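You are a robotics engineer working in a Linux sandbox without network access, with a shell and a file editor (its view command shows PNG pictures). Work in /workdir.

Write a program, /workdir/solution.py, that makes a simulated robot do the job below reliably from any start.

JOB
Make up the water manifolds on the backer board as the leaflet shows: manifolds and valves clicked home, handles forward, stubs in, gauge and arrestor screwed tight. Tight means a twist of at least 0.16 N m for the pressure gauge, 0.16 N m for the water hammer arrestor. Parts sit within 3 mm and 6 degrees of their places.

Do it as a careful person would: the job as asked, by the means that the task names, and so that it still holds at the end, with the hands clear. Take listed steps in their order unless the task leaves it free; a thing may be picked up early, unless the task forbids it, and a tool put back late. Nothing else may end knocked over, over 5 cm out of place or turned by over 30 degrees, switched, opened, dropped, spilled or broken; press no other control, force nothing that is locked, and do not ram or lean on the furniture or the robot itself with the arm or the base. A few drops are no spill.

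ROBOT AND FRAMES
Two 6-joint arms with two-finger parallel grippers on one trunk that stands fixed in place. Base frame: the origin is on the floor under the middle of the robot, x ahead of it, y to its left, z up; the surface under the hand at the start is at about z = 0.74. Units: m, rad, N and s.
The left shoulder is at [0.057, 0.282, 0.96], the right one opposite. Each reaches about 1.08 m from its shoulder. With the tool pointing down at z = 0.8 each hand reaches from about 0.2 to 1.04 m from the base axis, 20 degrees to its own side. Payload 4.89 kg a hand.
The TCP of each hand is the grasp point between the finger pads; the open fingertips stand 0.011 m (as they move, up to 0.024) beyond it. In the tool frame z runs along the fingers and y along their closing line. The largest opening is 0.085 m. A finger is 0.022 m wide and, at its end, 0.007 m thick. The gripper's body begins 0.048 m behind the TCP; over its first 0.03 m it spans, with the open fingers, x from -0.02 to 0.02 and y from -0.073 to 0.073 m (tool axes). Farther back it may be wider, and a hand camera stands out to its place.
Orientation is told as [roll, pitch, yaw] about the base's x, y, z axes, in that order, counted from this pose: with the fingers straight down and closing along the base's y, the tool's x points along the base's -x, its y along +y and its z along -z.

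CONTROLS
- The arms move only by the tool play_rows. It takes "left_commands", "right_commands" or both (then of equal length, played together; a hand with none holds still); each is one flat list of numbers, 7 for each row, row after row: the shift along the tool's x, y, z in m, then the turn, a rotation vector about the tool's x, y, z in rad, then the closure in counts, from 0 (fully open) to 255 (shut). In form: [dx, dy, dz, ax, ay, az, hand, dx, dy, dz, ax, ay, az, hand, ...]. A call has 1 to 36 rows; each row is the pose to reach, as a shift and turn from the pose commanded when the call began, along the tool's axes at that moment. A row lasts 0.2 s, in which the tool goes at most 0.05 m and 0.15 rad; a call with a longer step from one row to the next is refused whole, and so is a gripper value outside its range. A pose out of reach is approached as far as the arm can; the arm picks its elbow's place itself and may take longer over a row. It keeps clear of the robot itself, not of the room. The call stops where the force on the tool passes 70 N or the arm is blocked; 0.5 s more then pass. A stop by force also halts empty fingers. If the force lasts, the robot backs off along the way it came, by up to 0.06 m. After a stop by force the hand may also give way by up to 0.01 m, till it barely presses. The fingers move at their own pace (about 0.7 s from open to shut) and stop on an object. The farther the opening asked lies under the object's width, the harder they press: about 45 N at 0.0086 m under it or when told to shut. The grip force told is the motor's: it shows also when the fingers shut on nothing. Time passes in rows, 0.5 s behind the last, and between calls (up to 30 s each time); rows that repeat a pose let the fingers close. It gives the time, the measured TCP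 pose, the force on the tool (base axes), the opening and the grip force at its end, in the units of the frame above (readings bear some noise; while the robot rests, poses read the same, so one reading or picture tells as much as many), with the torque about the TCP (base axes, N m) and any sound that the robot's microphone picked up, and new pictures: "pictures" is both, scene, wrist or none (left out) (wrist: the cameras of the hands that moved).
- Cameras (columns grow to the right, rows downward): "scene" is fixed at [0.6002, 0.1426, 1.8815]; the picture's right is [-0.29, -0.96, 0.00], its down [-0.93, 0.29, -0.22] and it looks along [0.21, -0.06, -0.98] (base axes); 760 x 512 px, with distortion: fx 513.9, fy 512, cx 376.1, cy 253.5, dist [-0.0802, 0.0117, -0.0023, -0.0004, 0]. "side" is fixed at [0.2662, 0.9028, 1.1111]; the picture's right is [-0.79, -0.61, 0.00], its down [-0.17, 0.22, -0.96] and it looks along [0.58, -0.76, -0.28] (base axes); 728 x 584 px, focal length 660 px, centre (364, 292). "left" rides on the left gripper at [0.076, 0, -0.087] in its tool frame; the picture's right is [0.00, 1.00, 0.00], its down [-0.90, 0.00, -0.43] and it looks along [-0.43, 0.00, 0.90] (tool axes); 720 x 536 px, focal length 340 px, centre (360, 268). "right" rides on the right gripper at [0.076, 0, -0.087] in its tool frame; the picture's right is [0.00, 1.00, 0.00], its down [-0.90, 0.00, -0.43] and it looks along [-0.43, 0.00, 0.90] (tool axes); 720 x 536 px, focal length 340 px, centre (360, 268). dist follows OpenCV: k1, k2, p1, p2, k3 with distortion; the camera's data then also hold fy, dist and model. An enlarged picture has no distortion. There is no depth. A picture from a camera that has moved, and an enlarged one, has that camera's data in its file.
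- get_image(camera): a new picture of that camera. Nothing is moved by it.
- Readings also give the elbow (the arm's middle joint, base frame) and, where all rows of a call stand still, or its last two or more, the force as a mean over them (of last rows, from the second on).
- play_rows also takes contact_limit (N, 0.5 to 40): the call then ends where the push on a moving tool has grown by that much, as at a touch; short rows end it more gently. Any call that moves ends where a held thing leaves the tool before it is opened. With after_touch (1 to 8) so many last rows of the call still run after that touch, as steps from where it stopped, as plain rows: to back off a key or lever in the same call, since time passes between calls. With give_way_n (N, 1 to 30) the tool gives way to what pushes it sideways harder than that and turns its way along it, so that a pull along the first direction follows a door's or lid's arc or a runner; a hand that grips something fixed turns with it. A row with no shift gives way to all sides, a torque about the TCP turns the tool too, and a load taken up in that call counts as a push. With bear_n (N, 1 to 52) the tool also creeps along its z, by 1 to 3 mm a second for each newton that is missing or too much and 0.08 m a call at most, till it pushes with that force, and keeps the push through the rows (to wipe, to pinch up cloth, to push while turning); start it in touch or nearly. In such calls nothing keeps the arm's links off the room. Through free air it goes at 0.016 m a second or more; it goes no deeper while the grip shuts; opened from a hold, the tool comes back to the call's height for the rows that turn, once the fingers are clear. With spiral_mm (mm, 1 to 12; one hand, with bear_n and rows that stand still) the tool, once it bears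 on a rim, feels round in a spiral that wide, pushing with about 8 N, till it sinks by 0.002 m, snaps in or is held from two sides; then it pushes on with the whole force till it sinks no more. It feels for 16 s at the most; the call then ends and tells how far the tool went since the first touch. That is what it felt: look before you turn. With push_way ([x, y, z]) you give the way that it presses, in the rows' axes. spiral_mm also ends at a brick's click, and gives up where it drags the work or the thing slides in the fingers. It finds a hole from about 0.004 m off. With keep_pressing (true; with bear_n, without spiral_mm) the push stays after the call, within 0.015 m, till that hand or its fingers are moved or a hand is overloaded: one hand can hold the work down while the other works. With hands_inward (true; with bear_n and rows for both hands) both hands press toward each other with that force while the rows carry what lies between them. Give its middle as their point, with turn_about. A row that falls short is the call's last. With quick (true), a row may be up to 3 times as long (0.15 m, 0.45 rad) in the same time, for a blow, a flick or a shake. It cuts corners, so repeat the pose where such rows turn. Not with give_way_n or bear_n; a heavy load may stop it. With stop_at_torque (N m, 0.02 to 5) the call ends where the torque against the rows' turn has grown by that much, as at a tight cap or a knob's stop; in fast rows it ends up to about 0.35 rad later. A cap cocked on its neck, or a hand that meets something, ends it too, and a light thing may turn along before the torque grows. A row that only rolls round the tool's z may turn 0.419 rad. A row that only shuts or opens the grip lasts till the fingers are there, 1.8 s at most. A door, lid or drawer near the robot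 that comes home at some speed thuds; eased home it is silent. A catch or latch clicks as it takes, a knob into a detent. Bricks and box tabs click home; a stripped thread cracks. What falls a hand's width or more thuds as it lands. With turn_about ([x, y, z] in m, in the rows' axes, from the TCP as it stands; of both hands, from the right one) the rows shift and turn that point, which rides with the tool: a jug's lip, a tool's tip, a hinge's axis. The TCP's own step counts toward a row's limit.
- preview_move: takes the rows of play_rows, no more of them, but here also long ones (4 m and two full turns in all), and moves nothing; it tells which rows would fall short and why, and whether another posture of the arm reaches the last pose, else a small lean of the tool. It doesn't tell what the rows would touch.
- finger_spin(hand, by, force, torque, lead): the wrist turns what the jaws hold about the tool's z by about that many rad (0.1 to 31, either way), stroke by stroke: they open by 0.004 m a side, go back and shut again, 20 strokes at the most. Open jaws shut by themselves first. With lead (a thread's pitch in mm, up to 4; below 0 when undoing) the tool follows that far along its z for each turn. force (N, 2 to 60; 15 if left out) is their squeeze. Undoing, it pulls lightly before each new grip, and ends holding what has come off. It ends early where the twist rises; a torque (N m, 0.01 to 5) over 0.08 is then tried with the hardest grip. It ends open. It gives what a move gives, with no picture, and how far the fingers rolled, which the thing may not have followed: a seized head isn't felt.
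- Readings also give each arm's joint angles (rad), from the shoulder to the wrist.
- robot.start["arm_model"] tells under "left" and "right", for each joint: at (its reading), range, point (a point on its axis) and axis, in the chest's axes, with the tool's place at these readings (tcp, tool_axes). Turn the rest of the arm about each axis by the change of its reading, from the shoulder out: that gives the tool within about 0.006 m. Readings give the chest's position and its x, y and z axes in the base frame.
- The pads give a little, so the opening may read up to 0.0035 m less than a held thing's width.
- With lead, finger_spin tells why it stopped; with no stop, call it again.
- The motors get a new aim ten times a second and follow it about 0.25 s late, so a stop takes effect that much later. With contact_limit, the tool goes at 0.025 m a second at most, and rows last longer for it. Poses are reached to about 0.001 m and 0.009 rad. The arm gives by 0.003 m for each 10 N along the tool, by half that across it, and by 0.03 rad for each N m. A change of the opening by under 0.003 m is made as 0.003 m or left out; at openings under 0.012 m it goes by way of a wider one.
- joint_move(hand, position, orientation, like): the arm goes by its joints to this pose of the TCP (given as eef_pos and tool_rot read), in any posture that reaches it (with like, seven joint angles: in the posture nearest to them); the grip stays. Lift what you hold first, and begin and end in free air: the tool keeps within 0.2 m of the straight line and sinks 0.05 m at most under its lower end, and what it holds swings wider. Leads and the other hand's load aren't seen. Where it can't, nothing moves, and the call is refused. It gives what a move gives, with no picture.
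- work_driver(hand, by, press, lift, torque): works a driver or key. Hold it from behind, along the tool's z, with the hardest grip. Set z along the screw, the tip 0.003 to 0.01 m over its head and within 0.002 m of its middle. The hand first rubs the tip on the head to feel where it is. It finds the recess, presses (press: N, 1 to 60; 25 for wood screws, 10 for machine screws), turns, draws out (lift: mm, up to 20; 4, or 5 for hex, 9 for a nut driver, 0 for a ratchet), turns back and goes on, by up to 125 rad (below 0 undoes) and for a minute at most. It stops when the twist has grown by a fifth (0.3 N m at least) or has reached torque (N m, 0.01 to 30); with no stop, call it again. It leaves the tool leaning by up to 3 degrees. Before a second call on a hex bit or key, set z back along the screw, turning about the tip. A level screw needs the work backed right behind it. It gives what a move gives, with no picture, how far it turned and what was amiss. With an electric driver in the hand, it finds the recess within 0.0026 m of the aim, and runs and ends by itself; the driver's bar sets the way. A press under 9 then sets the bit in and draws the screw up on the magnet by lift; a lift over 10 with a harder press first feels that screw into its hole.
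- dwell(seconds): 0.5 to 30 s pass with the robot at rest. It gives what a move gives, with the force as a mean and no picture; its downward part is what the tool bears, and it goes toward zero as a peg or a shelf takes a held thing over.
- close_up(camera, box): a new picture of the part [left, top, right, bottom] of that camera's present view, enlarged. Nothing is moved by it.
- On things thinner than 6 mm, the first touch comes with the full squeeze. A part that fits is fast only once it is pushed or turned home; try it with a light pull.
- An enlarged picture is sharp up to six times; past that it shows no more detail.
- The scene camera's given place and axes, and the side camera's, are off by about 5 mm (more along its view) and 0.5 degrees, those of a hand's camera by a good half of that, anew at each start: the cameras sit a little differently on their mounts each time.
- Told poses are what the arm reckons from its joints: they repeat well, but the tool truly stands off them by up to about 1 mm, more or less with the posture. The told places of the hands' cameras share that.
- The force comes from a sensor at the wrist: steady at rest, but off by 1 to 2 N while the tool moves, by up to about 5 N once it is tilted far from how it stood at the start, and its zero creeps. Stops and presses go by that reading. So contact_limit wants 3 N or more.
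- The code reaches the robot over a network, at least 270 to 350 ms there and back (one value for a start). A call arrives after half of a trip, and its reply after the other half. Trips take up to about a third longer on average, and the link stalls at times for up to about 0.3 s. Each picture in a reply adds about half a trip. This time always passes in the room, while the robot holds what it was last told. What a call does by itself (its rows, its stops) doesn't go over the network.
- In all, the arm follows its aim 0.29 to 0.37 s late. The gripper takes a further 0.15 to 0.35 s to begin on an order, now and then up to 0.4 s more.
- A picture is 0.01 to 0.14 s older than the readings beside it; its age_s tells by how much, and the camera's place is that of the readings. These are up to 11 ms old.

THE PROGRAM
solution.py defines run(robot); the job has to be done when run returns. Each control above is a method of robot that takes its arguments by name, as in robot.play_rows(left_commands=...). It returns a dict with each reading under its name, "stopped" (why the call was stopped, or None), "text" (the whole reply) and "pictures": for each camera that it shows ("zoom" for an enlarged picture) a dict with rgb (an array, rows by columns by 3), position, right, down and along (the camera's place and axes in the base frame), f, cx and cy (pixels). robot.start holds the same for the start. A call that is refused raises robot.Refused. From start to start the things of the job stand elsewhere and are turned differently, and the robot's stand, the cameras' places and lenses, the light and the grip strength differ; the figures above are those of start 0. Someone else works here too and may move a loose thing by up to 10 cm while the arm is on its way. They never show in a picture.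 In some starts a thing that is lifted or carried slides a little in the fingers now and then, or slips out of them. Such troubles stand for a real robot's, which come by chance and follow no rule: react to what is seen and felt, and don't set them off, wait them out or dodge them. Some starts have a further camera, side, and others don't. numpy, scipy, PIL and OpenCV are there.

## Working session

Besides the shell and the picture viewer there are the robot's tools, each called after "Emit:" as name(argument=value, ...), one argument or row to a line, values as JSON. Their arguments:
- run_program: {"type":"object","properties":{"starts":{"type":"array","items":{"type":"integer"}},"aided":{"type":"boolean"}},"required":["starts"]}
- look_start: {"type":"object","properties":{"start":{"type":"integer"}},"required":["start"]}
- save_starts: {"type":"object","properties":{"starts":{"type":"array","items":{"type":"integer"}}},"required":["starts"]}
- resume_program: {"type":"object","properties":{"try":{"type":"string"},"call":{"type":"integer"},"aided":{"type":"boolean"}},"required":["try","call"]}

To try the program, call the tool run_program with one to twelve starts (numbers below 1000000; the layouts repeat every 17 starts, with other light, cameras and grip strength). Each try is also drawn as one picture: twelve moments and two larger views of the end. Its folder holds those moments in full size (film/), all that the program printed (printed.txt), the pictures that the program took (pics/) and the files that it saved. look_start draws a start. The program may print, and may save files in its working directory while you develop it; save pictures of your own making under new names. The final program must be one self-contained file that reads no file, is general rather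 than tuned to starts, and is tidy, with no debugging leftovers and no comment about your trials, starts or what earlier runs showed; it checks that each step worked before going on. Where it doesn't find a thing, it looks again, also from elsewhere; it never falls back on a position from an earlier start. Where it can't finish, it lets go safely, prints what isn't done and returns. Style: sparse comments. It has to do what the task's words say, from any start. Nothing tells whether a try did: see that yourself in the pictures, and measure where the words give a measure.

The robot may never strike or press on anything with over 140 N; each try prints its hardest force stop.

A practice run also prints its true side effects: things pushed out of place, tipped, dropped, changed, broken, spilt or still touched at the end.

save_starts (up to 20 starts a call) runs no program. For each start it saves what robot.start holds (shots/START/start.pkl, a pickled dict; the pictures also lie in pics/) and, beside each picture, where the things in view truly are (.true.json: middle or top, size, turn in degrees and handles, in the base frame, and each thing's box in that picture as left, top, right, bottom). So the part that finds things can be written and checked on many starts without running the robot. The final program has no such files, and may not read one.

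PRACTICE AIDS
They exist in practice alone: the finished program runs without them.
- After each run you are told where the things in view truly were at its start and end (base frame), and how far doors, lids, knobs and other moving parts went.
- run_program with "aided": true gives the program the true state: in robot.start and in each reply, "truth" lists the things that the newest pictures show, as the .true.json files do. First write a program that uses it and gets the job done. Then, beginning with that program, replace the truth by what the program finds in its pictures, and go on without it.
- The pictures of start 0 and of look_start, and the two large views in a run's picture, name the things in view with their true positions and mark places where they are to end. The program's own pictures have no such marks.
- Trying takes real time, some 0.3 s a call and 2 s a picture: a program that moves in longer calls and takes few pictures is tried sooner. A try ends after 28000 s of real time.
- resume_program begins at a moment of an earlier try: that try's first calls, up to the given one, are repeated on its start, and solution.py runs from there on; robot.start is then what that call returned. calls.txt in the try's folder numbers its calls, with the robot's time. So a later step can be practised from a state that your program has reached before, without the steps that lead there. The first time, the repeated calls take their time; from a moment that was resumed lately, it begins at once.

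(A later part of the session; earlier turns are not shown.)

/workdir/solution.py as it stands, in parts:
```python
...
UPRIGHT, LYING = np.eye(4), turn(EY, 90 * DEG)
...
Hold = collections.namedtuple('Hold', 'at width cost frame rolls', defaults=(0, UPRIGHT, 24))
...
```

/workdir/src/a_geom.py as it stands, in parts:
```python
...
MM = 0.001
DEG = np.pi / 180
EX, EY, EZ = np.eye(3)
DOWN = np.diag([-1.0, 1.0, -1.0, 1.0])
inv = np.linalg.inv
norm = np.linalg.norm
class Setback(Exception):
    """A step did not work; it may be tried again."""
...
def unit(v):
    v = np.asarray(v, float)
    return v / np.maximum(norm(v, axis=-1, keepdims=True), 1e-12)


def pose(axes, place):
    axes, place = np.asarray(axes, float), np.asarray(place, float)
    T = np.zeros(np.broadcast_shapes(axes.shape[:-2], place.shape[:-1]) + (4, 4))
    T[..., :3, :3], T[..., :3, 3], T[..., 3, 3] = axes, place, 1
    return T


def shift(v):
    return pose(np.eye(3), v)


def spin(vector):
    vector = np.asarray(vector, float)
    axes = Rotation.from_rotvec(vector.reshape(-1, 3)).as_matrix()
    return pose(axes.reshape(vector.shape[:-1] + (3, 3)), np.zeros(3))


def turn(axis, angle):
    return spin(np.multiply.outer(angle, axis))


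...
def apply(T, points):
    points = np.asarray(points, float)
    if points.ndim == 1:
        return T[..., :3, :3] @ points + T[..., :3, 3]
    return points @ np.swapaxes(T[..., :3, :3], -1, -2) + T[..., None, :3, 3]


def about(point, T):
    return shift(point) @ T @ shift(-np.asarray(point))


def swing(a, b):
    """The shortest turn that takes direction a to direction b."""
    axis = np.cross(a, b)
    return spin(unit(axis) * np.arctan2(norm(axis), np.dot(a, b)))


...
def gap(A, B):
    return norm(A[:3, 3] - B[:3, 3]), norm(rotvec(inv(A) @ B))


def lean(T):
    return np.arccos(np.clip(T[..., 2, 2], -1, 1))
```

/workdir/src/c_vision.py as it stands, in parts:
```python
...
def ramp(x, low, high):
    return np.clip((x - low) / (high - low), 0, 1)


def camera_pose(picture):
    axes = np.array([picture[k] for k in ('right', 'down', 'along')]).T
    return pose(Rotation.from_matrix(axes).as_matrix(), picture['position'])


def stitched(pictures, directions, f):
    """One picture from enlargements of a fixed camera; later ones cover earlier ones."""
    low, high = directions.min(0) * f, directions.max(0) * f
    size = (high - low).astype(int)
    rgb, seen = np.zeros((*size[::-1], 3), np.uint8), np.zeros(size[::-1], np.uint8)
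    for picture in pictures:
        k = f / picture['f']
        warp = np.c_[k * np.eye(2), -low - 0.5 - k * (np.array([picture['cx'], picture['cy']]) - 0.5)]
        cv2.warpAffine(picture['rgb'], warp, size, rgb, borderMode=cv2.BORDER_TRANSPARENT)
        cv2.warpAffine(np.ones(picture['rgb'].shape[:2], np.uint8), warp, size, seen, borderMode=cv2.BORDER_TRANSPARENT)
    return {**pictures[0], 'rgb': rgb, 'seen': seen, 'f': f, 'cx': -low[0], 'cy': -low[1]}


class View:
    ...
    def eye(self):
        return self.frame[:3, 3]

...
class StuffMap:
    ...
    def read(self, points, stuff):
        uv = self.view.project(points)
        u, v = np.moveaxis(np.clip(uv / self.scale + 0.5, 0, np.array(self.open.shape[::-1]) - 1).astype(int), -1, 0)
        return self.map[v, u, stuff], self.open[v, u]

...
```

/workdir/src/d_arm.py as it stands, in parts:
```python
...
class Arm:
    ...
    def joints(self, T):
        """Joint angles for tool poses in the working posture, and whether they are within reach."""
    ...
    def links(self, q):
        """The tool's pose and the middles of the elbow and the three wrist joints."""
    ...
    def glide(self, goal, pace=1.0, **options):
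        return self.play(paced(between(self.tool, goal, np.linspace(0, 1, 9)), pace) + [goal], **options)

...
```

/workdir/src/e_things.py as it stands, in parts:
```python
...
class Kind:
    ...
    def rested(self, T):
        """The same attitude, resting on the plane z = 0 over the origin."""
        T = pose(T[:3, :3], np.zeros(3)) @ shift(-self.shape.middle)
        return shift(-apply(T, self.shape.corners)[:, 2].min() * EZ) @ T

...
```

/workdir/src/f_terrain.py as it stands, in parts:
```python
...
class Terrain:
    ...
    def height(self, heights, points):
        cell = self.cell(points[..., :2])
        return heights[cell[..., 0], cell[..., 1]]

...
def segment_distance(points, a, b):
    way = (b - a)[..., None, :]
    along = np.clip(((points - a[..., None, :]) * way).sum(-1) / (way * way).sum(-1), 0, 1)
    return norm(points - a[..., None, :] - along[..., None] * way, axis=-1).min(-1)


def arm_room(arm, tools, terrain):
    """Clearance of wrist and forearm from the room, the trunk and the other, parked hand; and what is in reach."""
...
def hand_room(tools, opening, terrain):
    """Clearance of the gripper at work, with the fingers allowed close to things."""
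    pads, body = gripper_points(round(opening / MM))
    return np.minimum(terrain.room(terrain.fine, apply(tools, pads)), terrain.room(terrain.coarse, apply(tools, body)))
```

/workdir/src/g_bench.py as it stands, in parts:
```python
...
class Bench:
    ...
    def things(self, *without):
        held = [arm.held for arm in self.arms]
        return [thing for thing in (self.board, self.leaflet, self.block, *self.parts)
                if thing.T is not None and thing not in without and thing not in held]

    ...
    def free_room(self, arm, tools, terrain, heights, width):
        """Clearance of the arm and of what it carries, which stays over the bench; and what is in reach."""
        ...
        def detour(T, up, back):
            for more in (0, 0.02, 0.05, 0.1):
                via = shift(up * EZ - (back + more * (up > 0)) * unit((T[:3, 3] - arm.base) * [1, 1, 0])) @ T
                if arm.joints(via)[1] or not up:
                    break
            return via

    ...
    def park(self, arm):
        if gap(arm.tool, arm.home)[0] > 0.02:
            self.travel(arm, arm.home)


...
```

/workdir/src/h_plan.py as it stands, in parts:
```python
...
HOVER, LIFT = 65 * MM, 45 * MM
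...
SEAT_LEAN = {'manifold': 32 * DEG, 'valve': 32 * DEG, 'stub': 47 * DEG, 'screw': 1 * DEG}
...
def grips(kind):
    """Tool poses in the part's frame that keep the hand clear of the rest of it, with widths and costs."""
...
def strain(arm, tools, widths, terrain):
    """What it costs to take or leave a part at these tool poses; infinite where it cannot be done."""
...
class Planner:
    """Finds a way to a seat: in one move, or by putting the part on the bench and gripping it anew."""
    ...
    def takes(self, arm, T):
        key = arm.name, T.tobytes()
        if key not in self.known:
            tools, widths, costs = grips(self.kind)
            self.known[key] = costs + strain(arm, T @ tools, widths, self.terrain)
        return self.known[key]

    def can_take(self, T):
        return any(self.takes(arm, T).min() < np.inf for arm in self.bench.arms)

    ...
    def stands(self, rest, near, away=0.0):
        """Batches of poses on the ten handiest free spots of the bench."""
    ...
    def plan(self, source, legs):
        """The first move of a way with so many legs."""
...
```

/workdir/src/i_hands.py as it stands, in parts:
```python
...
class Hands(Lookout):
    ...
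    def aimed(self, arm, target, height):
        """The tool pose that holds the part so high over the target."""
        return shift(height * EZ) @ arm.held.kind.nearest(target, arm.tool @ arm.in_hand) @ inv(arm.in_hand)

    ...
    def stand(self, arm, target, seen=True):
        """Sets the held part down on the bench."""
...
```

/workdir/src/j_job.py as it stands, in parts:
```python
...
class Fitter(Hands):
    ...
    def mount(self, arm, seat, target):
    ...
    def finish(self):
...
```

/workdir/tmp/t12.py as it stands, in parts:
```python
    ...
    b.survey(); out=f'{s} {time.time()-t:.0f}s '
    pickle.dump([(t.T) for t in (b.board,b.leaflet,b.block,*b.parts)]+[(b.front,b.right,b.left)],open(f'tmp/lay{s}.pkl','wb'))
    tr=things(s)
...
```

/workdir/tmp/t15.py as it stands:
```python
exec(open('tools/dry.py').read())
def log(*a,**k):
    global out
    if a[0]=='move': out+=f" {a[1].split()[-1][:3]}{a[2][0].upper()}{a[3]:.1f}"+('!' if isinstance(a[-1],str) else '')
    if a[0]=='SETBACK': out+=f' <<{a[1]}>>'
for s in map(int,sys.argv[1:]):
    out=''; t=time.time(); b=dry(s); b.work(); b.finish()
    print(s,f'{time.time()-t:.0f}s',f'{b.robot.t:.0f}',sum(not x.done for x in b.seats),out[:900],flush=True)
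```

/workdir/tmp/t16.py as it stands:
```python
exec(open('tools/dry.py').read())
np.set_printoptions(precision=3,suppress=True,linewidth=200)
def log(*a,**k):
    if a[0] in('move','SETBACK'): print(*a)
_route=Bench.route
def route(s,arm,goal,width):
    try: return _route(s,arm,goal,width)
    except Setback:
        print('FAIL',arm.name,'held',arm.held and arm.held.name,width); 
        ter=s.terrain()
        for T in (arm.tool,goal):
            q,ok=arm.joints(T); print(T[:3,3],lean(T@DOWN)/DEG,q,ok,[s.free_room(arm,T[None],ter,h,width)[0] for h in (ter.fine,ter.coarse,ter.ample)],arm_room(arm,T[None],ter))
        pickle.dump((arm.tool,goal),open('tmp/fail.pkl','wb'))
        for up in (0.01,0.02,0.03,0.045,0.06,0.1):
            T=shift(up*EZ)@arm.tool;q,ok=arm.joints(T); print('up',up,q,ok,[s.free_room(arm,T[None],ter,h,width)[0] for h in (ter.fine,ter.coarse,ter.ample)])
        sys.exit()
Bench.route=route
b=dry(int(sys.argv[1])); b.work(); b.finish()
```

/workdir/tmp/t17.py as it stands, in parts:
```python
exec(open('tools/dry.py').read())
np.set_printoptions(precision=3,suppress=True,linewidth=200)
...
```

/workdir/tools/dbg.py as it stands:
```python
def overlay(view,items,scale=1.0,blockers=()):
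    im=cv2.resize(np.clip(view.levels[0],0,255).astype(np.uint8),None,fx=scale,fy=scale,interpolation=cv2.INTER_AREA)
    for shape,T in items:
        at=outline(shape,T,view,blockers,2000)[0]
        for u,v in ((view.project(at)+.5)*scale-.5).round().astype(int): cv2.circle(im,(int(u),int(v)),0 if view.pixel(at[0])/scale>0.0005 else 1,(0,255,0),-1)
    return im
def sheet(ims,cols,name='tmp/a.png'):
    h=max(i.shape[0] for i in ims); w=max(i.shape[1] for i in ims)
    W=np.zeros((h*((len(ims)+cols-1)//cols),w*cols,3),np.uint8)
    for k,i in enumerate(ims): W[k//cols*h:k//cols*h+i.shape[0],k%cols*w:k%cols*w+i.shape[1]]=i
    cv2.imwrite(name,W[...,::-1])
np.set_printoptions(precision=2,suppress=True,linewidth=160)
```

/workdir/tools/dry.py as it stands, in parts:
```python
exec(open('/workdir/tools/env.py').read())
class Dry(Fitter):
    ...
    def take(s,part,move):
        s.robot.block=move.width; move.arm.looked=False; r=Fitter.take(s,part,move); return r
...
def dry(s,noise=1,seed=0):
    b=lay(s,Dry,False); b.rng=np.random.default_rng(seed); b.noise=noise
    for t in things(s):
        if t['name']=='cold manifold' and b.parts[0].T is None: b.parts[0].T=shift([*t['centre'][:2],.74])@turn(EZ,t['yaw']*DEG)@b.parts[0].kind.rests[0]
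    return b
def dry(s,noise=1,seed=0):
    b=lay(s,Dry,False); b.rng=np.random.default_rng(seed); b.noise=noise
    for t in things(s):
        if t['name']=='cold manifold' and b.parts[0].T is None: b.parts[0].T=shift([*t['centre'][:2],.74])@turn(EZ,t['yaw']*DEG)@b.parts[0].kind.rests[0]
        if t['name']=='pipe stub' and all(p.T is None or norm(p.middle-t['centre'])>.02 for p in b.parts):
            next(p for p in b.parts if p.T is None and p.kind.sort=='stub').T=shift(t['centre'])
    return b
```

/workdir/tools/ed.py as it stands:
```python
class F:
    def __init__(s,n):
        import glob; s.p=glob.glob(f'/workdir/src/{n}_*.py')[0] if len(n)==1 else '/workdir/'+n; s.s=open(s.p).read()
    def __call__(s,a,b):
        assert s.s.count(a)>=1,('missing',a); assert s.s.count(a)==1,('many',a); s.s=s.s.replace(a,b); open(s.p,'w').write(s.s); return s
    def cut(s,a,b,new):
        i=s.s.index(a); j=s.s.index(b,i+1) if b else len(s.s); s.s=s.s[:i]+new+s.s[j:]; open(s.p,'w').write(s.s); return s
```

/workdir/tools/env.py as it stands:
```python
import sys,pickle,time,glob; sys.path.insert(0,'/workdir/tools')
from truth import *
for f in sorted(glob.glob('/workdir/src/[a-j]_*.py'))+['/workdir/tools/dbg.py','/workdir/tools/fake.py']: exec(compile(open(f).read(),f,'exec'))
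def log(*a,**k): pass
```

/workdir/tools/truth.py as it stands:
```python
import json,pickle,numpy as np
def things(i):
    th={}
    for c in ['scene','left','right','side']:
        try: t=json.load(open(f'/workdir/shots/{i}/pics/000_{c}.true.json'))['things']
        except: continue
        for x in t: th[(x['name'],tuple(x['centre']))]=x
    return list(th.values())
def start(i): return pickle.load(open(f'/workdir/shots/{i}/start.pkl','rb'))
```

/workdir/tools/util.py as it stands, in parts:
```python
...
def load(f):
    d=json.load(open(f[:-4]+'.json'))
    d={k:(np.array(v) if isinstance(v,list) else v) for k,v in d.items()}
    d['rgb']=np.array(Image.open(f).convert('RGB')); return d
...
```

View /workdir/start0/pics/000_side.png

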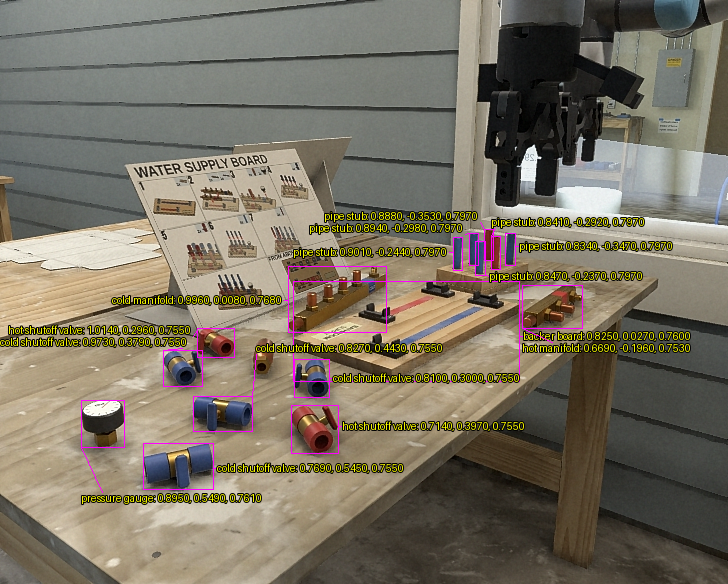

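```bash
cd /workdir; export OMP_NUM_THREADS=1; cp -r src keep/src_2135; python - <<'E'
import sys; sys.path.insert(0,'tools')
from ed import F
d=F('d')
d('''    def path(self, start, end, straight):''','''    def leaned(self, T, angle):
        """Tool poses leaned about the TCP so that the wrist comes nearer."""
        outward = unit((T[..., :3, 3] - self.base) * [1, 1, 0])
        return pose((spin(np.cross(outward, EZ) * angle) @ T)[..., :3, :3], T[..., :3, 3])

    def within_reach(self, T):
        poses = self.leaned(T, np.arange(0, 13, 2)[:, None] * DEG)
        return poses[self.joints(poses)[1].argmax()]

    def path(self, start, end, straight):''')
d('''    def glide(self, goal, pace=1.0, **options):
''','''    def glide(self, goal, pace=1.0, **options):
        goal = self.within_reach(goal)
''')
f=F('f')
f.cut('def arm_room','def hand_room','''def arm_room(arm, tools, terrain, give=0.0):
    """Clearance of wrist and forearm from the room and from the robot itself; and what is in reach."""
    q, reachable = arm.joints(tools)
    elbow, first, second, third = arm.links(q)[1]
    balls = np.stack([elbow, (elbow + first) / 2, first, first + 0.15 * (first - second), second, third], axis=-2)
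    hand = apply(tools, np.array([[0, 0, 0], [0, 0.06, -0.05], [0, -0.06, -0.05], [0.08, 0, -0.1], [0, 0, -0.13]]))
    everything = np.concatenate([balls[..., 2:, :], hand], axis=-2)
    parked = apply(arm.home, np.array([[0, 0, -0.02], [0, 0, -0.27]])) * [1, -1, 1]
    trunk = np.maximum(everything[..., 0] - 0.29, everything[..., 2] - 1.12).min(-1)
    own = np.min([trunk, segment_distance(hand, elbow, first) - 0.085, segment_distance(everything, *parked) - 0.17], 0)
    return np.minimum(terrain.room(terrain.wide, balls) - 0.055, own + give), reachable


''')
g=F('g')
g('''DETOURS = ((0, 0), (0.03, 0), (0.06, 0), (0.1, 0.02), (0.04, 0.1), (0.15, 0.08), (0.1, 0.2), (0.25, 0.25))''',
'''# Ways round obstacles: how far up, how far back towards the shoulder, and whether the tool is set upright.
DETOURS = ((0, 0, 0), (0.03, 0, 0), (0.06, 0, 0), (0.1, 0.02, 0), (0.04, 0.1, 0), (0.15, 0.08, 0), (0.1, 0.2, 0),
           (0.25, 0.25, 0), (0.05, 0, 1), (0.12, 0.03, 1), (0.2, 0.15, 1))''')
g('room, reachable = arm_room(arm, tools, terrain)\n        if arm.held','room, reachable = arm_room(arm, tools, terrain, 0.012)\n        if arm.held')
g.cut('        def detour(T, up, back):','        @functools.cache','''        def detour(T, up, back, upright):
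            T = about(T[:3, 3], swing(T[:3, 2], -EZ)) @ T if upright else T
            for more in (0, 0.02, 0.05, 0.1) * (up > 0):
                via = arm.within_reach(shift(up * EZ - (back + more) * unit((T[:3, 3] - arm.base) * [1, 1, 0])) @ T)
                if arm.joints(via)[1]:
                    return via
            return T

''')
g('''            self.park(self.arms[arm is self.arms[0]])
''','''            self.park(self.arms[arm is self.arms[0]])
        goal = arm.within_reach(goal)
''')
e=F('e')
e('[Hold((0, 0, 50), 28)]','[Hold((0, 0, 50), 28), Hold((0, 0, 32), 28, 0.15)]')
h=F('h')
h('''    for back, up in ((0, 0), (HOVER, 0), (0, LIFT)):
        k = np.flatnonzero(cost < np.inf)
        if len(k):
            room, reachable = arm_room(arm, shift(up * EZ) @ tools[k] @ shift(-back * EZ), terrain)
            cost[k] += np.where((room > 0) & reachable, 0.5 * ramp(room, 0.02, 0), np.inf)
''','''    for back, up in ((0, 0), (HOVER, 0), (0, STRAIGHT)):
        k = np.flatnonzero(cost < np.inf)
        if len(k):
            poses = shift(up * EZ) @ tools[k] @ shift(-back * EZ)
            room, reachable = arm_room(arm, poses, terrain)
            far = np.where(arm.joints(arm.leaned(poses, 8 * DEG))[1], 0.7, np.inf) if back else np.inf
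            cost[k] += np.where(room > 0, 0.5 * ramp(room, 0.02, 0), np.inf) + np.where(reachable, 0, far)
''')
h('HOVER, LIFT = 65 * MM, 45 * MM','HOVER, LIFT, STRAIGHT = 65 * MM, 45 * MM, 30 * MM')
h.cut('    def plan(self, source, legs):','    def aside','''    def plan(self, source, legs):
        """The first move of a good way with so many legs, with the cost of the whole way."""
        if legs == 1 or not self.can_take(source):
            return self.move(source, self.seats, True)
        rests, best, tries = self.kind.rests[:1], None, 0
        if legs > 2:
            rests = self.kind.rests + [self.kind.rested(LYING)] * (self.kind is self.bench.kinds['gauge'])
        for rest in rests:
            tries = 0
            for poses in self.stands(rest, source[:3, 3]):
                for _ in range(3):
                    move = self.move(source, poses) if len(poses) else None
                    if move is None:
                        break
                    onward = self.plan(move.target, legs - 1)
                    if onward and (best is None or move.cost + onward.cost + LEG < best.cost):
                        best = move._replace(cost=move.cost + onward.cost + LEG)
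                    if best and best.cost < FAIR * (legs - 1) + LEG:
                        return best
                    tries += 3 if best else 1
                    poses = poses[[gap(T, move.target)[1] > 40 * DEG for T in poses]]
                if tries > 24 // legs ** 2 + 3:
                    break
        return best

''')
h("Move = collections","LEG, FAIR = 1.5, 4.6\nMove = collections")
h('''            self.known[key] = costs + strain(arm, T @ tools, widths, self.terrain)
''','''            tools = T @ tools
            costs = costs + strain(arm, tools, widths, self.terrain)
            for move in self.bench.failures:
                alike = (tools[:, :3, :3] * move.tool[:3, :3]).sum((1, 2)) > 2.7
                costs += 2 * (alike & (norm(tools[:, :3, 3] - move.tool[:3, 3], axis=1) < 0.03) & (move.arm is arm))
            self.known[key] = costs
''')
g('self.tints, self.scene_mount, self.bad_spots = {}, np.eye(4), []','self.tints, self.scene_mount = {}, np.eye(4)\n        self.bad_spots, self.failures = [], []')
j=F('j')
j('''        for legs in (1, 2, 3):
            moves = [(planner.plan(planner.part.T, legs), planner.part) for planner in planners]
            moves = [pair for pair in moves if pair[0]]
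            if moves:
                return min(moves, key=lambda pair: pair[0].cost)
''','''        moves = []
        for legs, good in ((1, FAIR + LEG), (2, 2 * FAIR + LEG), (3, np.inf)):
            for planner in planners:
                moves += [(move, planner.part) for move in [planner.plan(planner.part.T, legs)] if move]
            if any(move.cost < good for move, _ in moves):
                return min(moves, key=lambda pair: pair[0].cost)
''')
j('''        if self.take(part, move):
            if move.final:
                self.mount(move.arm, seat, move.target)
            else:
                self.stand(move.arm, move.target)
''','''        try:
            if not self.take(part, move):
                return
            if move.final:
                self.mount(move.arm, seat, move.target)
            else:
                self.stand(move.arm, move.target)
        except Setback:
            self.failures.append(move)
            raise
''')
i=F('i')
i('''        tools = np.array([self.aimed(arm, target, h) for h in (height, height / 2, 0)])
        terrain = self.terrain()
        room, reachable = arm_room(arm, tools, terrain)
        if min(room.min() + 0.015, hand_room(tools, arm.width, terrain).min() + 2 * MM) < 0 or not reachable.all():
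            raise Setback(f'the {arm.held.name} sits badly in the hand')
        arm.glide(tools[0], 0.4)''','''        tools = np.array([self.aimed(arm, target, h) for h in np.linspace(0, min(height, STRAIGHT), 3)])
        terrain = self.terrain()
        room, reachable = arm_room(arm, tools, terrain)
        if min(room.min() + 0.015, hand_room(tools, arm.width, terrain).min() + 2 * MM) < 0 or not reachable.all():
            raise Setback(f'the {arm.held.name} sits badly in the hand')
        arm.glide(self.aimed(arm, target, height), 0.4)''')
E
sed -i 's/out\[:900\]/out[:600]/' tmp/t15.py
(timeout 560 python tmp/t15.py 0 1 2 3 4 6 7 8 > tmp/a.txt 2>&1 &  timeout 560 python tmp/t15.py 5 9 10 11 12 13 14 15 16 > tmp/b.txt 2>&1; wait); cat tmp/a.txt tmp/b.txt
```

```text
0 34s 738 0  manR6.0 manR0.7! manL5.9! arrL9.6 arrL7.0 arrL1.1! gauL0.0! valL5.6 valL0.1! valL5.7 valL0.1! valL6.0 valL0.2! valL8.9 valL6.5 valL0.1! valL6.8 valL1.3! valL9.9 valL6.4 valL0.9! stuR0.0! stuR0.0! stuR0.0! stuR1.0! stuR1.0! stuR0.7!
1 33s 775 0  manL1.6! manR10.0 manR7.6 manR0.2! arrL10.5 arrR5.2 arrR0.0! gauL3.5 gauR0.0! valL5.6 valL0.1! valL5.7 valL0.1! valL7.7 valL0.1! valL8.1 valL5.7 valL0.1! valL6.5 valL0.1! valL6.6 valL0.1! stuL0.0! stuL0.3! stuR0.1! stuR0.0! stuR0.0! stuR0.0!
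2 23s 694 0  manL0.2! manR7.1 manR0.2! arrL5.8 arrR0.0! gauL0.0! valL5.7 valL0.1! valL5.7 valL0.1! valR5.6 valL0.1! valL6.0 valL0.1! valR5.7 valL0.1! valL5.8 valL0.1! stuL0.0! stuR0.0! stuR0.0! stuR0.2! stuR0.0! stuR0.1!
3 40s 782 0  manR2.5! manR10.7 manR7.2 manR0.7! arrL11.1 arrL5.8 arrL0.0! gauL3.9 gauL2.4 gauR0.0! valL5.5 valL0.1! valL5.5 valL0.1! valL5.6 valL0.1! valL6.3 valL0.7! valL5.6 valL0.1! valL9.1 valL6.6 valL0.1! stuR0.7! stuL2.7! stuR0.0! stuR0.0! stuR0.0! stuR0.0!
4 26s 741 0  manR0.7! manR7.8 manR0.2! arrL12.3 arrL5.1 arrL0.0! gauR0.0! valL5.5 valL0.1! valL5.7 valL0.1! valL5.7 valL0.1! valL9.0 valL6.3 valL0.8! valL5.6 valL0.1! valL8.3 valL5.7 valL0.1! stuL0.9! stuR0.0! stuR0.0! stuR0.0! stuR0.0! stuR0.0!
6 28s 748 0  manR1.1! manR10.0 manR7.8 manR0.9! arrL5.0 arrL0.0! gauL1.5 gauR0.0! valL5.6 valL0.1! valL5.6 valL0.1! valL5.7 valL0.1! valR6.0 valL0.2! valL5.8 valL0.1! valL8.0 valL5.5 valL0.1! stuR0.0! stuR0.0! stuR0.0! stuR0.0! stuR0.0! stuR0.0!
While clearing the hands: there is no free way for the right hand.
While clearing the hands: there is no free way for the right hand.
While clearing the hands: there is no free way for the right hand.
7 51s 135 15  manL0.3! manR10.1 manR7.8 manL0.2! <<there is no free way for the right hand>> <<there is no free way for the right hand>> <<there is no free way for the right hand>> <<there is no free way for the right hand>> <<there is no free way for the right hand>> <<there is no free way for the right hand>> <<there is no free way for the right hand>> <<there is no free way for the right hand>> <<there is no free way for the right hand>> <<there is no free way for the right hand>> <<there is no free way for the right hand>> <<there is no free way for the right hand>> <<there is no free way for the right
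8 24s 733 0  manL0.4! manR10.2 manR7.8 manR0.2! arrL5.8 arrL0.0! gauL0.0! valL5.5 valL0.1! valL5.9 valL0.2! valL5.9 valL0.1! valL6.0 valL0.1! valL5.6 valL0.1! valL5.6 valL0.1! stuL0.0! stuR0.0! stuL0.0! stuR0.0! stuR0.0! stuR0.0!
5 29s 706 0  manL0.4! manR9.5 manR6.9 manR0.2! arrL5.1 arrL0.0! gauL0.4! valL5.6 valL0.0! valL5.7 valL0.1! valL5.8 valL0.1! valR5.9 valL0.1! valL5.5 valL0.1! valL5.8 valL0.1! stuL0.0! stuL0.0! stuR0.0! stuR0.1! stuR0.0! stuR0.1!
9 25s 718 0  manL0.3! manR7.4 manR0.1! arrL5.3 arrL0.0! gauL0.0! valL5.7 valL0.1! valL5.6 valL0.1! valL6.0 valL0.3! valL8.4 valL5.8 valL0.2! valL5.9 valL0.1! valL5.7 valL0.1! stuR0.0! stuL0.0! stuR0.0! stuR0.0! stuR0.0! stuL0.0!
10 23s 656 0  manR0.2! manR6.9 manR0.2! arrL4.8 arrL0.0! gauR0.0! valL5.5! valL5.6! valL6.0 valL0.3! valR6.1 valR0.1! valR5.7 valR0.3! valR6.3 valR0.1! stuR0.0! stuR0.0! stuR0.1! stuR0.2! stuR0.0! stuR0.2!
11 30s 735 0  manR0.7! manR9.9 manR7.5 manR0.4! arrL5.1 arrL0.0! gauL0.0! valL5.5 valL0.1! valL5.5 valL0.1! valL8.0 valL5.5 valL0.1! valL9.1 valL6.7 valL0.1! valL6.3 valL0.8! valL6.1 valL0.5! stuR0.0! stuR0.0! stuR0.0! stuR0.0! stuR0.0! stuR0.0!
12 300s 667 1  manL1.7! manR8.9 manR1.4! arrL5.1 arrL0.0! <<no pressure gauge is found that the hands can take>> <<no pressure gauge is found that the hands can take>> <<no pressure gauge is found that the hands can take>> valL5.6 valL0.1! valL5.7 valL0.1! valL5.5 valL0.1! valL9.5 valL6.5 valL0.1! valL5.5 valL0.1! valL5.5 valL0.1! stuL0.7! stuR0.7! stuR1.1! stuR0.1! stuR0.1! stuR0.0!
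13 28s 717 0  manR2.5! manR9.0 manR6.7 manR0.2! arrL5.2 arrL0.1! gauL0.0! valL5.6 valL0.1! valL5.8 valL0.1! valL5.8 valL0.2! valL9.0 valL6.6 valL0.1! valL6.5 valL1.1! valL6.5 valL0.9! stuR0.0! stuR0.0! stuR0.0! stuR0.0! stuR0.0! stuR0.0!
14 26s 705 0  manR1.6! manR9.1 manR0.6! arrL5.2 arrL0.0! gauL2.2 gauL0.0! valL5.6 valL0.1! valL5.6 valL0.1! valL5.6 valL0.1! valL5.9 valL0.2! valL6.6 valR1.0! valL6.3 valL0.8! stuR0.0! stuR0.0! stuR0.0! stuR0.0! stuR0.0! stuR0.0!
15 25s 712 0  manL0.3! manR11.4 manR8.4 manR0.2! arrL5.1 arrL0.0! gauL0.1! valL5.8 valL0.1! valL5.8 valL0.1! valL8.3 valL5.7 valL0.1! valL9.1 valL6.6 valL0.1! valL5.5! valL6.1 valL0.1! stuL0.0! stuR0.0! stuR0.0! stuR0.0! stuR0.0! stuR0.0!
16 23s 698 0  manR0.3! manR8.0 manR0.1! arrL6.3 arrR0.0! gauL0.0! valL5.8 valL0.2! valL5.8 valL0.2! valL6.0 valL0.2! valL9.2 valL6.7 valL0.1! valL5.5 valL0.1! valL5.9 valL0.2! stuL0.0! stuR0.0! stuR0.1! stuR0.1! stuR0.0! stuR0.2!
```

```bash
cd /workdir; export OMP_NUM_THREADS=1; python - <<'E'
import sys; sys.path.insert(0,'tools')
from ed import F
h=F('h')
h('''        self.known = {}

''','''        self.known = {}
        steep = lean(seat @ grips(self.kind)[0] @ DOWN) < SEAT_LEAN[self.kind.sort]
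        self.finishers = [arm for arm in bench.arms if self.takes(arm, seat)[steep].min() < np.inf]

''')
h('''    def can_take(self, T):
        return any(self.takes(arm, T).min() < np.inf for arm in self.bench.arms)
''','''    def takers(self, T):
        return [arm for arm in self.bench.arms if self.takes(arm, T).min() < np.inf]
''')
h('''    def stands(self, rest, near, away=0.0):
        """Batches of poses on the ten handiest free spots of the bench."""''','''    def stands(self, rest, near, arms, away=0.0):
        """Batches of poses on the ten free spots that are handiest for these arms and for those that can finish."""''')
h('''        reach = np.min([norm((spots - arm.base)[:, :2], axis=1) for arm in bench.arms], axis=0)
''','''        stretch = sum(np.min([abs(norm((spots - arm.base)[:, :2], axis=1) - 0.66) for arm in group], axis=0).clip(0.1)
                      for group in (arms, self.finishers or arms))
''')
h('''        cost = (1.2 * ramp(space, 0.1, 0.03) + ramp(edge, 0.17, 0.05) + 8 * np.maximum(abs(reach - 0.66) - 0.1, 0)
''','''        cost = (1.2 * ramp(space, 0.1, 0.03) + ramp(edge, 0.17, 0.05) + 8 * stretch
''')
h('''        if legs == 1 or not self.can_take(source):
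            return self.move(source, self.seats, True)
        rests, best, tries = self.kind.rests[:1], None, 0
''','''        arms = self.takers(source)
        if not (arms and self.finishers):
            return None
        if legs == 1:
            return self.move(source, self.seats, True)
        rests, best = self.kind.rests[:1], None
''')
h('self.stands(rest, source[:3, 3]):','self.stands(rest, source[:3, 3], arms):')
h('''        for rest in self.kind.rests[::-1]:
            for poses in self.stands(rest, self.part.middle, 0.15):''','''        arms = self.takers(self.part.T)
        for rest in self.kind.rests[::-1] * bool(arms):
            for poses in self.stands(rest, self.part.middle, arms, 0.15):''')
h('self.stands(rest, T[:3, 3]):','self.stands(rest, T[:3, 3], [arm]):')
E
(timeout 560 python tmp/t15.py 12 > tmp/a.txt 2>&1 &  timeout 560 python tmp/t16.py 7 > tmp/b.txt 2>&1; wait); cat tmp/a.txt tmp/b.txt
```

```text
12 35s 726 0  manL1.7! manR8.1 manL0.2! arrL5.1 arrL0.0! gauL1.5 gauR0.0! valL5.5 valL0.1! valL5.6 valL0.1! valL5.7 valL0.1! valL9.5 valL6.5 valL0.1! valL5.5 valL0.1! valL5.5 valL0.1! stuL0.7! stuR0.7! stuR1.1! stuR0.1! stuR0.1! stuR0.0!
move cold manifold left 0.294483442690855 1.4454110059934027 [817.659  19.702 767.923] final
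move hot manifold right 10.818344685517982 0.9584177724488817 [ 757.399 -429.481  752.907] [ 893.731 -372.866  753.1  ]
move hot manifold right 8.488101515832096 29.99999999999999 [ 811.  -416.   753.1] [ 771. -645.  740.]
move hot manifold right 0.8058700813961673 0.0 [ 771. -556.  768.] final
move water hammer arrestor left 4.951294599184489 30.816132297707345 [510.551 157.416 753.921] [611. 304. 740.]
move water hammer arrestor left 0.0027815549762844694 0.0 [611.   304.   782.15] final
move pressure gauge left 0.010003055238819522 0.3123515850084934 [802.776 280.639 761.002] final
move cold valve left 5.6976510620023815 30.773820531133495 [683.319 233.711 754.502] [636.303 258.697 772.05 ]
move cold valve left 0.05326973021505786 0.0 [631.   264.   772.05] final
move cold valve left 5.855158125073702 31.38336242053483 [849.048 381.699 754.556] [784.505 267.75  772.05 ]
move cold valve left 0.1122795294074351 0.0 [791.   264.   772.05] final
move cold valve left 6.0435711301450645 30.962298496553856 [517.982 343.774 754.507] [772.941 256.756 772.05 ]
move cold valve left 0.08657141859827856 0.0 [771.   264.   772.05] final
move cold valve left 8.158789901998679 7.113154969426076 [487.156  41.193 754.462] [611.    256.573 753.494]
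move cold valve left 5.735957762179969 30.731642874211435 [611.    264.    754.538] [616.303 258.697 772.05 ]
move cold valve right 0.0623258739738733 0.0 [611.   264.   772.05] final
move hot valve left 5.4894219528450705 30.355309718472743 [699.381 380.566 754.518] [696.303 338.697 772.05 ]
move hot valve left 0.06236190685943002 0.0 [691.   344.   772.05] final
move hot valve left 8.986128201530931 6.519849112689971 [898.15  181.92  754.507] [791.    236.573 753.494]
move hot valve left 6.561613584960481 30.731642874211435 [791.    244.    754.538] [714.75  257.505 772.05 ]
move hot valve left 0.07301714158632897 0.0 [711.   264.   772.05] final
move cold stub right 0.011052582265828408 0.4129260806259682 [ 671.374 -344.937  796.985] final
move cold stub right 0.01610390240283795 0.2907710186671218 [ 670.205 -399.78   796.99 ] final
move cold stub right 0.017939249613316034 0.5230154360448748 [ 615.097 -452.997  796.978] final
move cold stub right 0.015036078358656297 0.519861559568373 [ 617.9   -343.496  797.006] final
move hot stub right 0.011035536902004532 0.5805548061712209 [ 616.621 -398.81   797.025] final
move hot stub right 0.014008744642121316 0.3641375147701077 [ 668.733 -454.865  797.046] final
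```

```bash
cd /workdir; export OMP_NUM_THREADS=1; cat > tmp/t19.py <<'E'
exec(open('tools/dry.py').read())
np.set_printoptions(precision=3,suppress=True,linewidth=200)
rng=np.random.default_rng(0); n=f=0; t0=time.time()
for s in map(int,sys.argv[1:]):
    b=dry(s)
    for part in b.parts[:11]:
        P=Planner(b,part,b.board.T@b.seats[b.parts.index(part)].place)
        for arm in P.takers(part.T):
            c=P.takes(arm,part.T); tools,w,_=grips(part.kind)
            for k in rng.permutation(np.flatnonzero(c<np.inf))[:3]:
              for held in (0,1):
                arm.held=part if held else None; arm.in_hand=inv(tools[k])
                arm.tool=arm.within_reach(shift(LIFT*EZ)@part.T@tools[k] if held else part.T@tools[k]@shift(-HOVER*EZ)); width=w[k]+(0 if held else .007)
                goal=arm.home if not held else shift([.7,arm.side*.2,1.0])@DOWN
                n+=1
                try: b.route(arm,goal,width)
                except Setback:
                    f+=1; ter=b.terrain(); T=arm.tool; q,ok=arm.joints(T)
                    print(s,part.name,arm.name,held,f'c{c[k]:.1f}',T[:3,3],f'{lean(T@DOWN)/DEG:.0f}',q,ok,np.ravel([b.free_room(arm,T[None],ter,h,width)[0] for h in (ter.fine,ter.coarse,ter.ample)]))
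                arm.held=None
print(n,f,time.time()-t0)
E
(timeout 560 python tmp/t19.py 7 0 1 2 3 4 > tmp/a.txt 2>&1 &  timeout 560 python tmp/t19.py 8 9 10 11 12 13 > tmp/b.txt 2>&1; wait); cat tmp/a.txt tmp/b.txt | tail -50
```

```text
3 cold valve right 1 c3.9 [0.594 0.285 0.813] 45 [0.869 1.035 1.26  3.014 1.939 0.213] True [-0.037 -0.037 -0.037]
3 cold valve right 1 c2.5 [0.601 0.284 0.814] 31 [ 0.775  0.971  1.223  2.731  1.612 -2.806] True [-0.03 -0.03 -0.03]
590 2 79.66287159919739
12 cold valve left 1 c3.7 [0.542 0.141 0.818] 17 [0.398 0.439 2.032 2.597 1.836 0.625] True [-0.053 -0.053 -0.053]
12 cold valve right 1 c1.8 [0.542 0.146 0.814] 16 [ 0.758  0.753  1.481  2.408  1.8   -2.681] True [-0.053 -0.053 -0.053]
12 cold valve right 1 c1.4 [0.542 0.146 0.814] 16 [0.758 0.753 1.481 2.408 1.8   0.461] True [-0.053 -0.053 -0.053]
12 cold valve right 1 c2.9 [0.536 0.144 0.816] 31 [0.803 0.745 1.649 2.801 1.926 0.434] True [-0.059 -0.059 -0.059]
594 4 82.32963275909424
```

```bash
cd /workdir; export OMP_NUM_THREADS=1; cat > tmp/t20.py <<'E'
exec(open('tools/env.py').read())
ims=[]
for s in range(17):
    st=start(s); p=st['pictures']['scene']; L=pickle.load(open(f'tmp/lay{s}.pkl','rb')); f,r,l=L[-1]
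    pts=np.array([[1.2,r,.74],[f,r,.74],[f,l,.74],[1.2,l,.74]]); pts=np.vstack([np.linspace(a,b,30) for a,b in zip(pts,pts[1:])])
    loc=apply(inv(camera_pose(p)),pts); K=np.array([[p['f'],0,p['cx']],[0,p.get('fy',p['f']),p['cy']],EZ])
    uv=cv2.projectPoints(loc,np.zeros(3),np.zeros(3),K,p.get('dist',np.zeros(5)))[0][:,0]
    im=p['rgb'].copy()
    for u,v in uv: cv2.circle(im,(int(u),int(v)),3,(0,255,0),-1)
    cv2.putText(im,str(s),(10,40),0,1.4,(255,255,0),3)
    ims.append(cv2.resize(im,(380,256),interpolation=cv2.INTER_AREA))
    print(s,f'{f:.3f}',min(t['centre'][0] for t in things(s)))
ims+= [ims[0]*0]*3
cv2.imwrite('tmp/o.png',np.vstack([np.hstack(ims[k:k+5]) for k in range(0,20,5)])[...,::-1])
E
python tmp/t20.py | tr '\n' ';'
```

```text
0 0.591 0.669;1 0.540 0.573;2 0.456 0.501;3 0.591 0.62;4 0.534 0.602;5 0.483 0.544;6 0.483 0.526;7 0.441 0.485;8 0.441 0.564;9 0.441 0.472;10 0.429 0.503;11 0.543 0.627;12 0.555 0.551;13 0.546 0.597;14 0.546 0.65;15 0.492 0.541;16 0.435 0.532;
```

View /workdir/tmp/o.png

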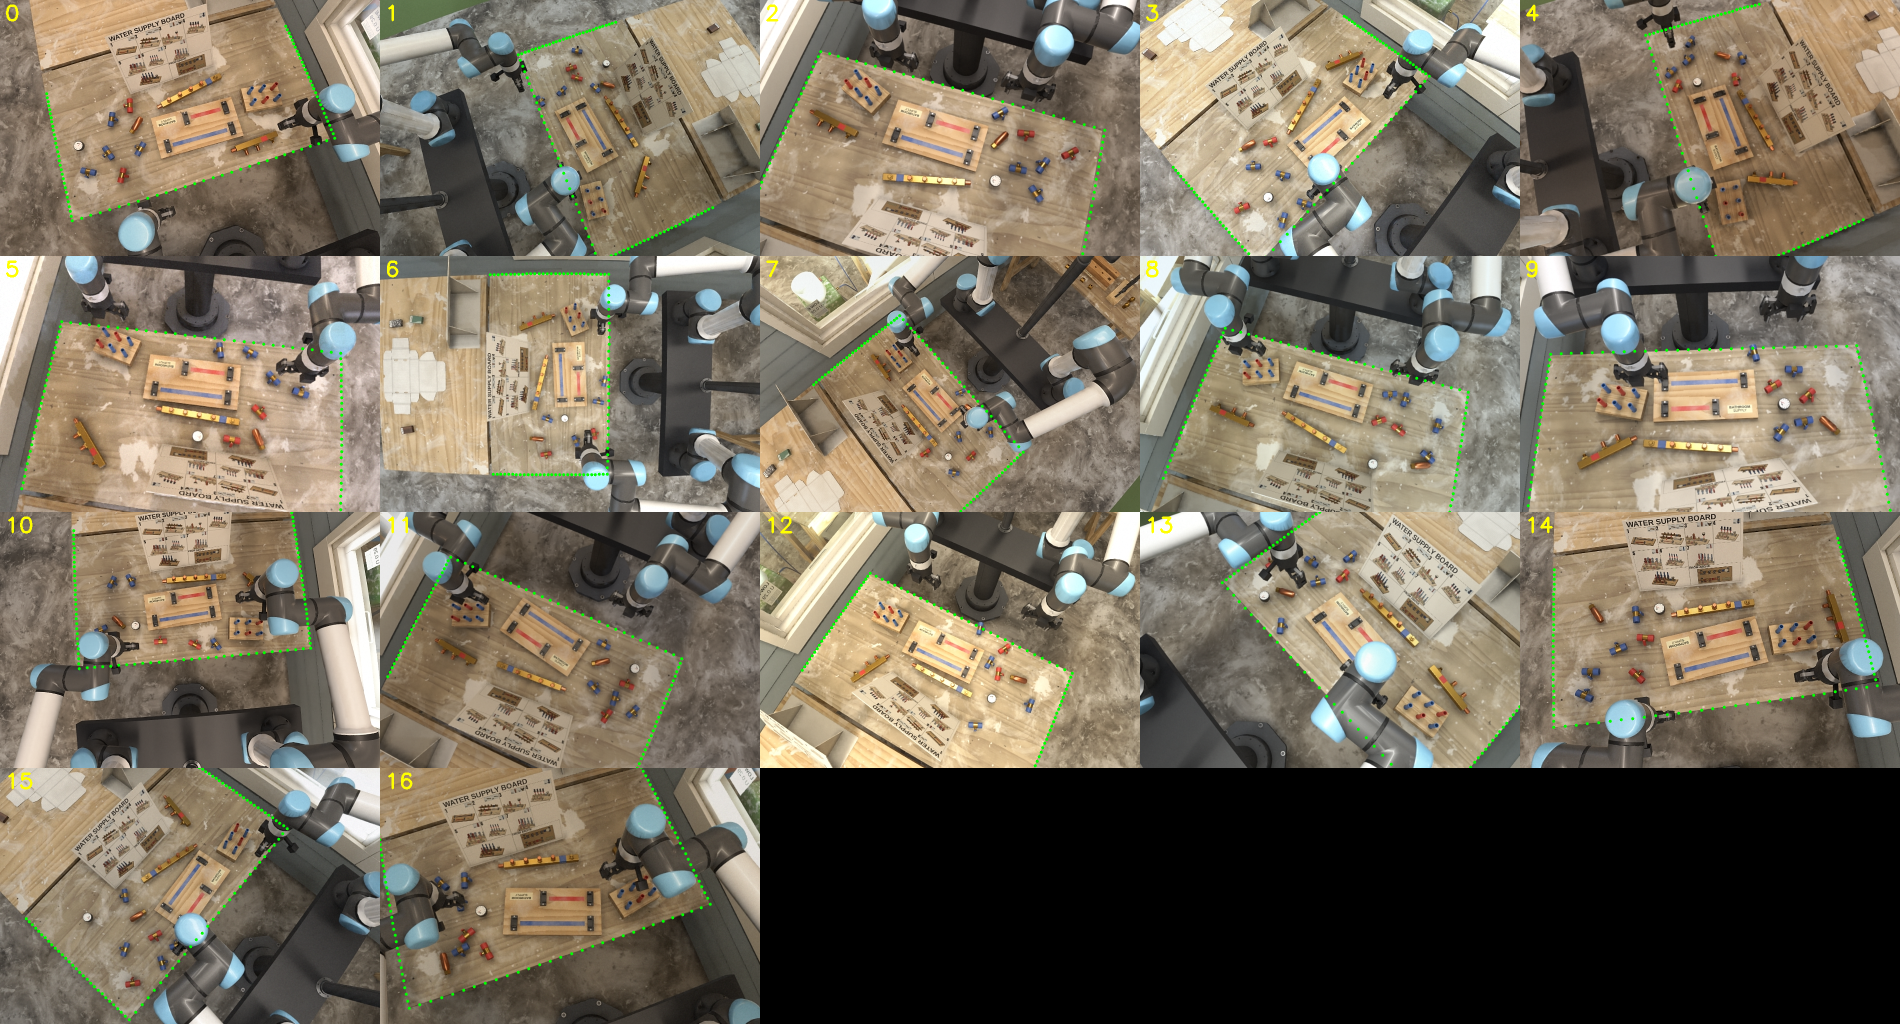

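```bash
cd /workdir; export OMP_NUM_THREADS=1; python - <<'E'
import sys; sys.path.insert(0,'tools')
from ed import F
g=F('g')
g('''        """Clearance of the arm and of what it carries, which stays over the bench; and what is in reach."""''','''        """Clearance of the arm and of what it carries; and what is in reach."""''')
g('''            room = np.minimum(room, tools[:, 0, 3] - self.front - 0.04)
''','')
g('''        """The legs of a free way to the goal, as low and as direct as may be."""
        terrain, ends = self.terrain(), np.array([arm.tool, goal])
''','''        """The legs of a free way to the goal, as low and as direct as may be. A load stays over the bench."""
        terrain, ends = self.terrain(), np.array([arm.tool, goal])
        brink = min(self.front + 0.05, *ends[:, 0, 3]) - 0.01 if arm.held else 0
''')
g('''                if (room >= ((near < 0.045) * least).min(1)).all() and (reachable | (near < 0.02).any(1)).all():
''','''                reachable = (reachable | (near < 0.02).any(1)) & (path[:, 0, 3] > brink)
                if reachable.all() and (room >= ((near < 0.045) * least).min(1)).all():
''')
E
cat > tmp/t19.py <<'E'
exec(open('tools/dry.py').read())
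np.set_printoptions(precision=3,suppress=True,linewidth=200)
rng=np.random.default_rng(0); n=f=0; t0=time.time()
for s in map(int,sys.argv[1:]):
    b=dry(s)
    for part in b.parts[:5]*4:
        old=part.T
        while True:
            rests=part.kind.rests
            part.T=shift([rng.uniform(b.front+.05,1.0),rng.uniform(b.right+.05,b.left-.05),b.top])@turn(EZ,rng.uniform(0,7))@rests[rng.integers(len(rests))]
            ter=b.terrain(part)
            if ter.height(ter.coarse,apply(part.T,part.shape.skin)).max()<b.top+.01: break
        P=Planner(b,part,b.board.T@b.seats[b.parts.index(part)].place)
        for arm in P.takers(part.T):
            c=P.takes(arm,part.T); tools,w,_=grips(part.kind)
            ks=rng.permutation(np.flatnonzero(c<np.inf))[:10]
            for k in ks[np.argsort(-c[ks])[:3]]:
              for held in (0,1):
                arm.held=part if held else None; arm.in_hand=inv(tools[k])
                arm.tool=arm.within_reach(shift(LIFT*EZ)@part.T@tools[k] if held else part.T@tools[k]@shift(-HOVER*EZ)); width=w[k]+(0 if held else .007)
                arm.tool=arm.tool@shift(rng.normal(size=3)*.002)@spin(rng.normal(size=3)*.02)
                goal=arm.home if not held else shift([.7,arm.side*.2,1.0])@DOWN
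                n+=1
                try: b.route(arm,goal,width)
                except Setback:
                    f+=1; ter=b.terrain(); T=arm.tool; q,ok=arm.joints(T)
                    print(s,part.name,arm.name,held,f'c{c[k]:.1f}',T[:3,3],f'{lean(T@DOWN)/DEG:.0f}',q,ok,np.ravel([b.free_room(arm,T[None],ter,h,width)[0] for h in (ter.fine,ter.coarse,ter.ample)]))
                arm.held=None
        part.T=old
print(n,f,time.time()-t0)
E
(timeout 560 python tmp/t19.py 7 0 1 2 3 4 > tmp/a.txt 2>&1 &  timeout 560 python tmp/t19.py 8 9 10 11 12 13 > tmp/b.txt 2>&1; wait); cat tmp/a.txt tmp/b.txt | tail -50
```

```text
7 hot manifold right 0 c5.4 [0.539 0.408 0.828] 60 [ 1.101  1.392  0.567  2.632  2.448 -2.375] True [0.016 0.016 0.016]
7 hot manifold right 0 c5.3 [0.543 0.407 0.829] 60 [ 1.098  1.404  0.537  2.598  2.46  -2.382] True [0.02 0.02 0.02]
7 hot manifold right 0 c5.2 [0.542 0.412 0.826] 60 [1.103 1.426 0.495 2.571 2.467 0.794] True [0.018 0.018 0.018]
7 hot manifold right 0 c4.6 [0.527 0.465 0.809] 47 [0.989 1.276 0.771 2.848 1.727 0.102] True [0.017 0.017 0.017]
1 hot manifold right 0 c6.5 [0.533 0.448 0.829] 60 [1.035 1.314 0.794 3.095 1.984 0.26 ] True [0.027 0.027 0.013]
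944 5 106.59998273849487
9 hot manifold left 0 c4.5 [ 0.511 -0.413  0.816] 44 [ 1.098  1.328  0.52   2.2    2.277 -2.082] True [0.022 0.022 0.011]
9 hot manifold left 1 c4.5 [ 0.556 -0.413  0.815] 45 [ 1.058  1.434  0.318  2.147  2.276 -2.113] True [0.032 0.032 0.03 ]
9 hot manifold left 0 c4.4 [ 0.511 -0.414  0.814] 45 [1.101 1.339 0.511 2.21  2.287 1.001] True [0.02  0.019 0.008]
9 hot manifold left 1 c4.4 [ 0.554 -0.413  0.814] 45 [1.058 1.422 0.349 2.172 2.272 0.963] True [0.033 0.033 0.029]
9 hot manifold left 0 c3.5 [ 0.518 -0.419  0.814] 46 [ 1.099  1.36   0.484  2.243  2.293 -2.113] True [0.023 0.019 0.008]
9 hot manifold left 1 c3.5 [ 0.56  -0.412  0.815] 44 [ 1.044  1.393  0.399  2.212  2.229 -2.184] True [0.028 0.028 0.028]
9 cold manifold right 1 c3.9 [ 0.526 -0.507  0.819] 16 [-0.366  0.284  2.314  2.792  1.771 -2.336] True [-0.033 -0.033 -0.033]
9 cold manifold left 0 c6.1 [ 0.513 -0.446  0.833] 61 [0.993 1.24  0.971 3.266 1.739 0.117] True [0.025 0.025 0.025]
9 cold manifold left 0 c4.5 [ 0.508 -0.448  0.828] 58 [1.001 1.23  0.968 3.2   1.746 0.14 ] True [0.019 0.019 0.019]
11 pressure gauge left 0 c2.6 [ 0.571 -0.349  0.812] 61 [ 1.03   1.294  0.865  2.944  2.389 -2.479] True [0.045 0.045 0.035]
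12 cold manifold right 1 c3.8 [ 0.713 -0.51   0.814] 30 [-0.19   0.784  1.338  1.798  1.996  2.23 ] True [-0.007 -0.007 -0.007]
12 cold manifold left 0 c4.4 [ 0.56  -0.42   0.827] 59 [0.982 1.269 0.894 3.157 1.922 0.258] True [0.029 0.029 0.028]
942 12 120.32724237442017
```

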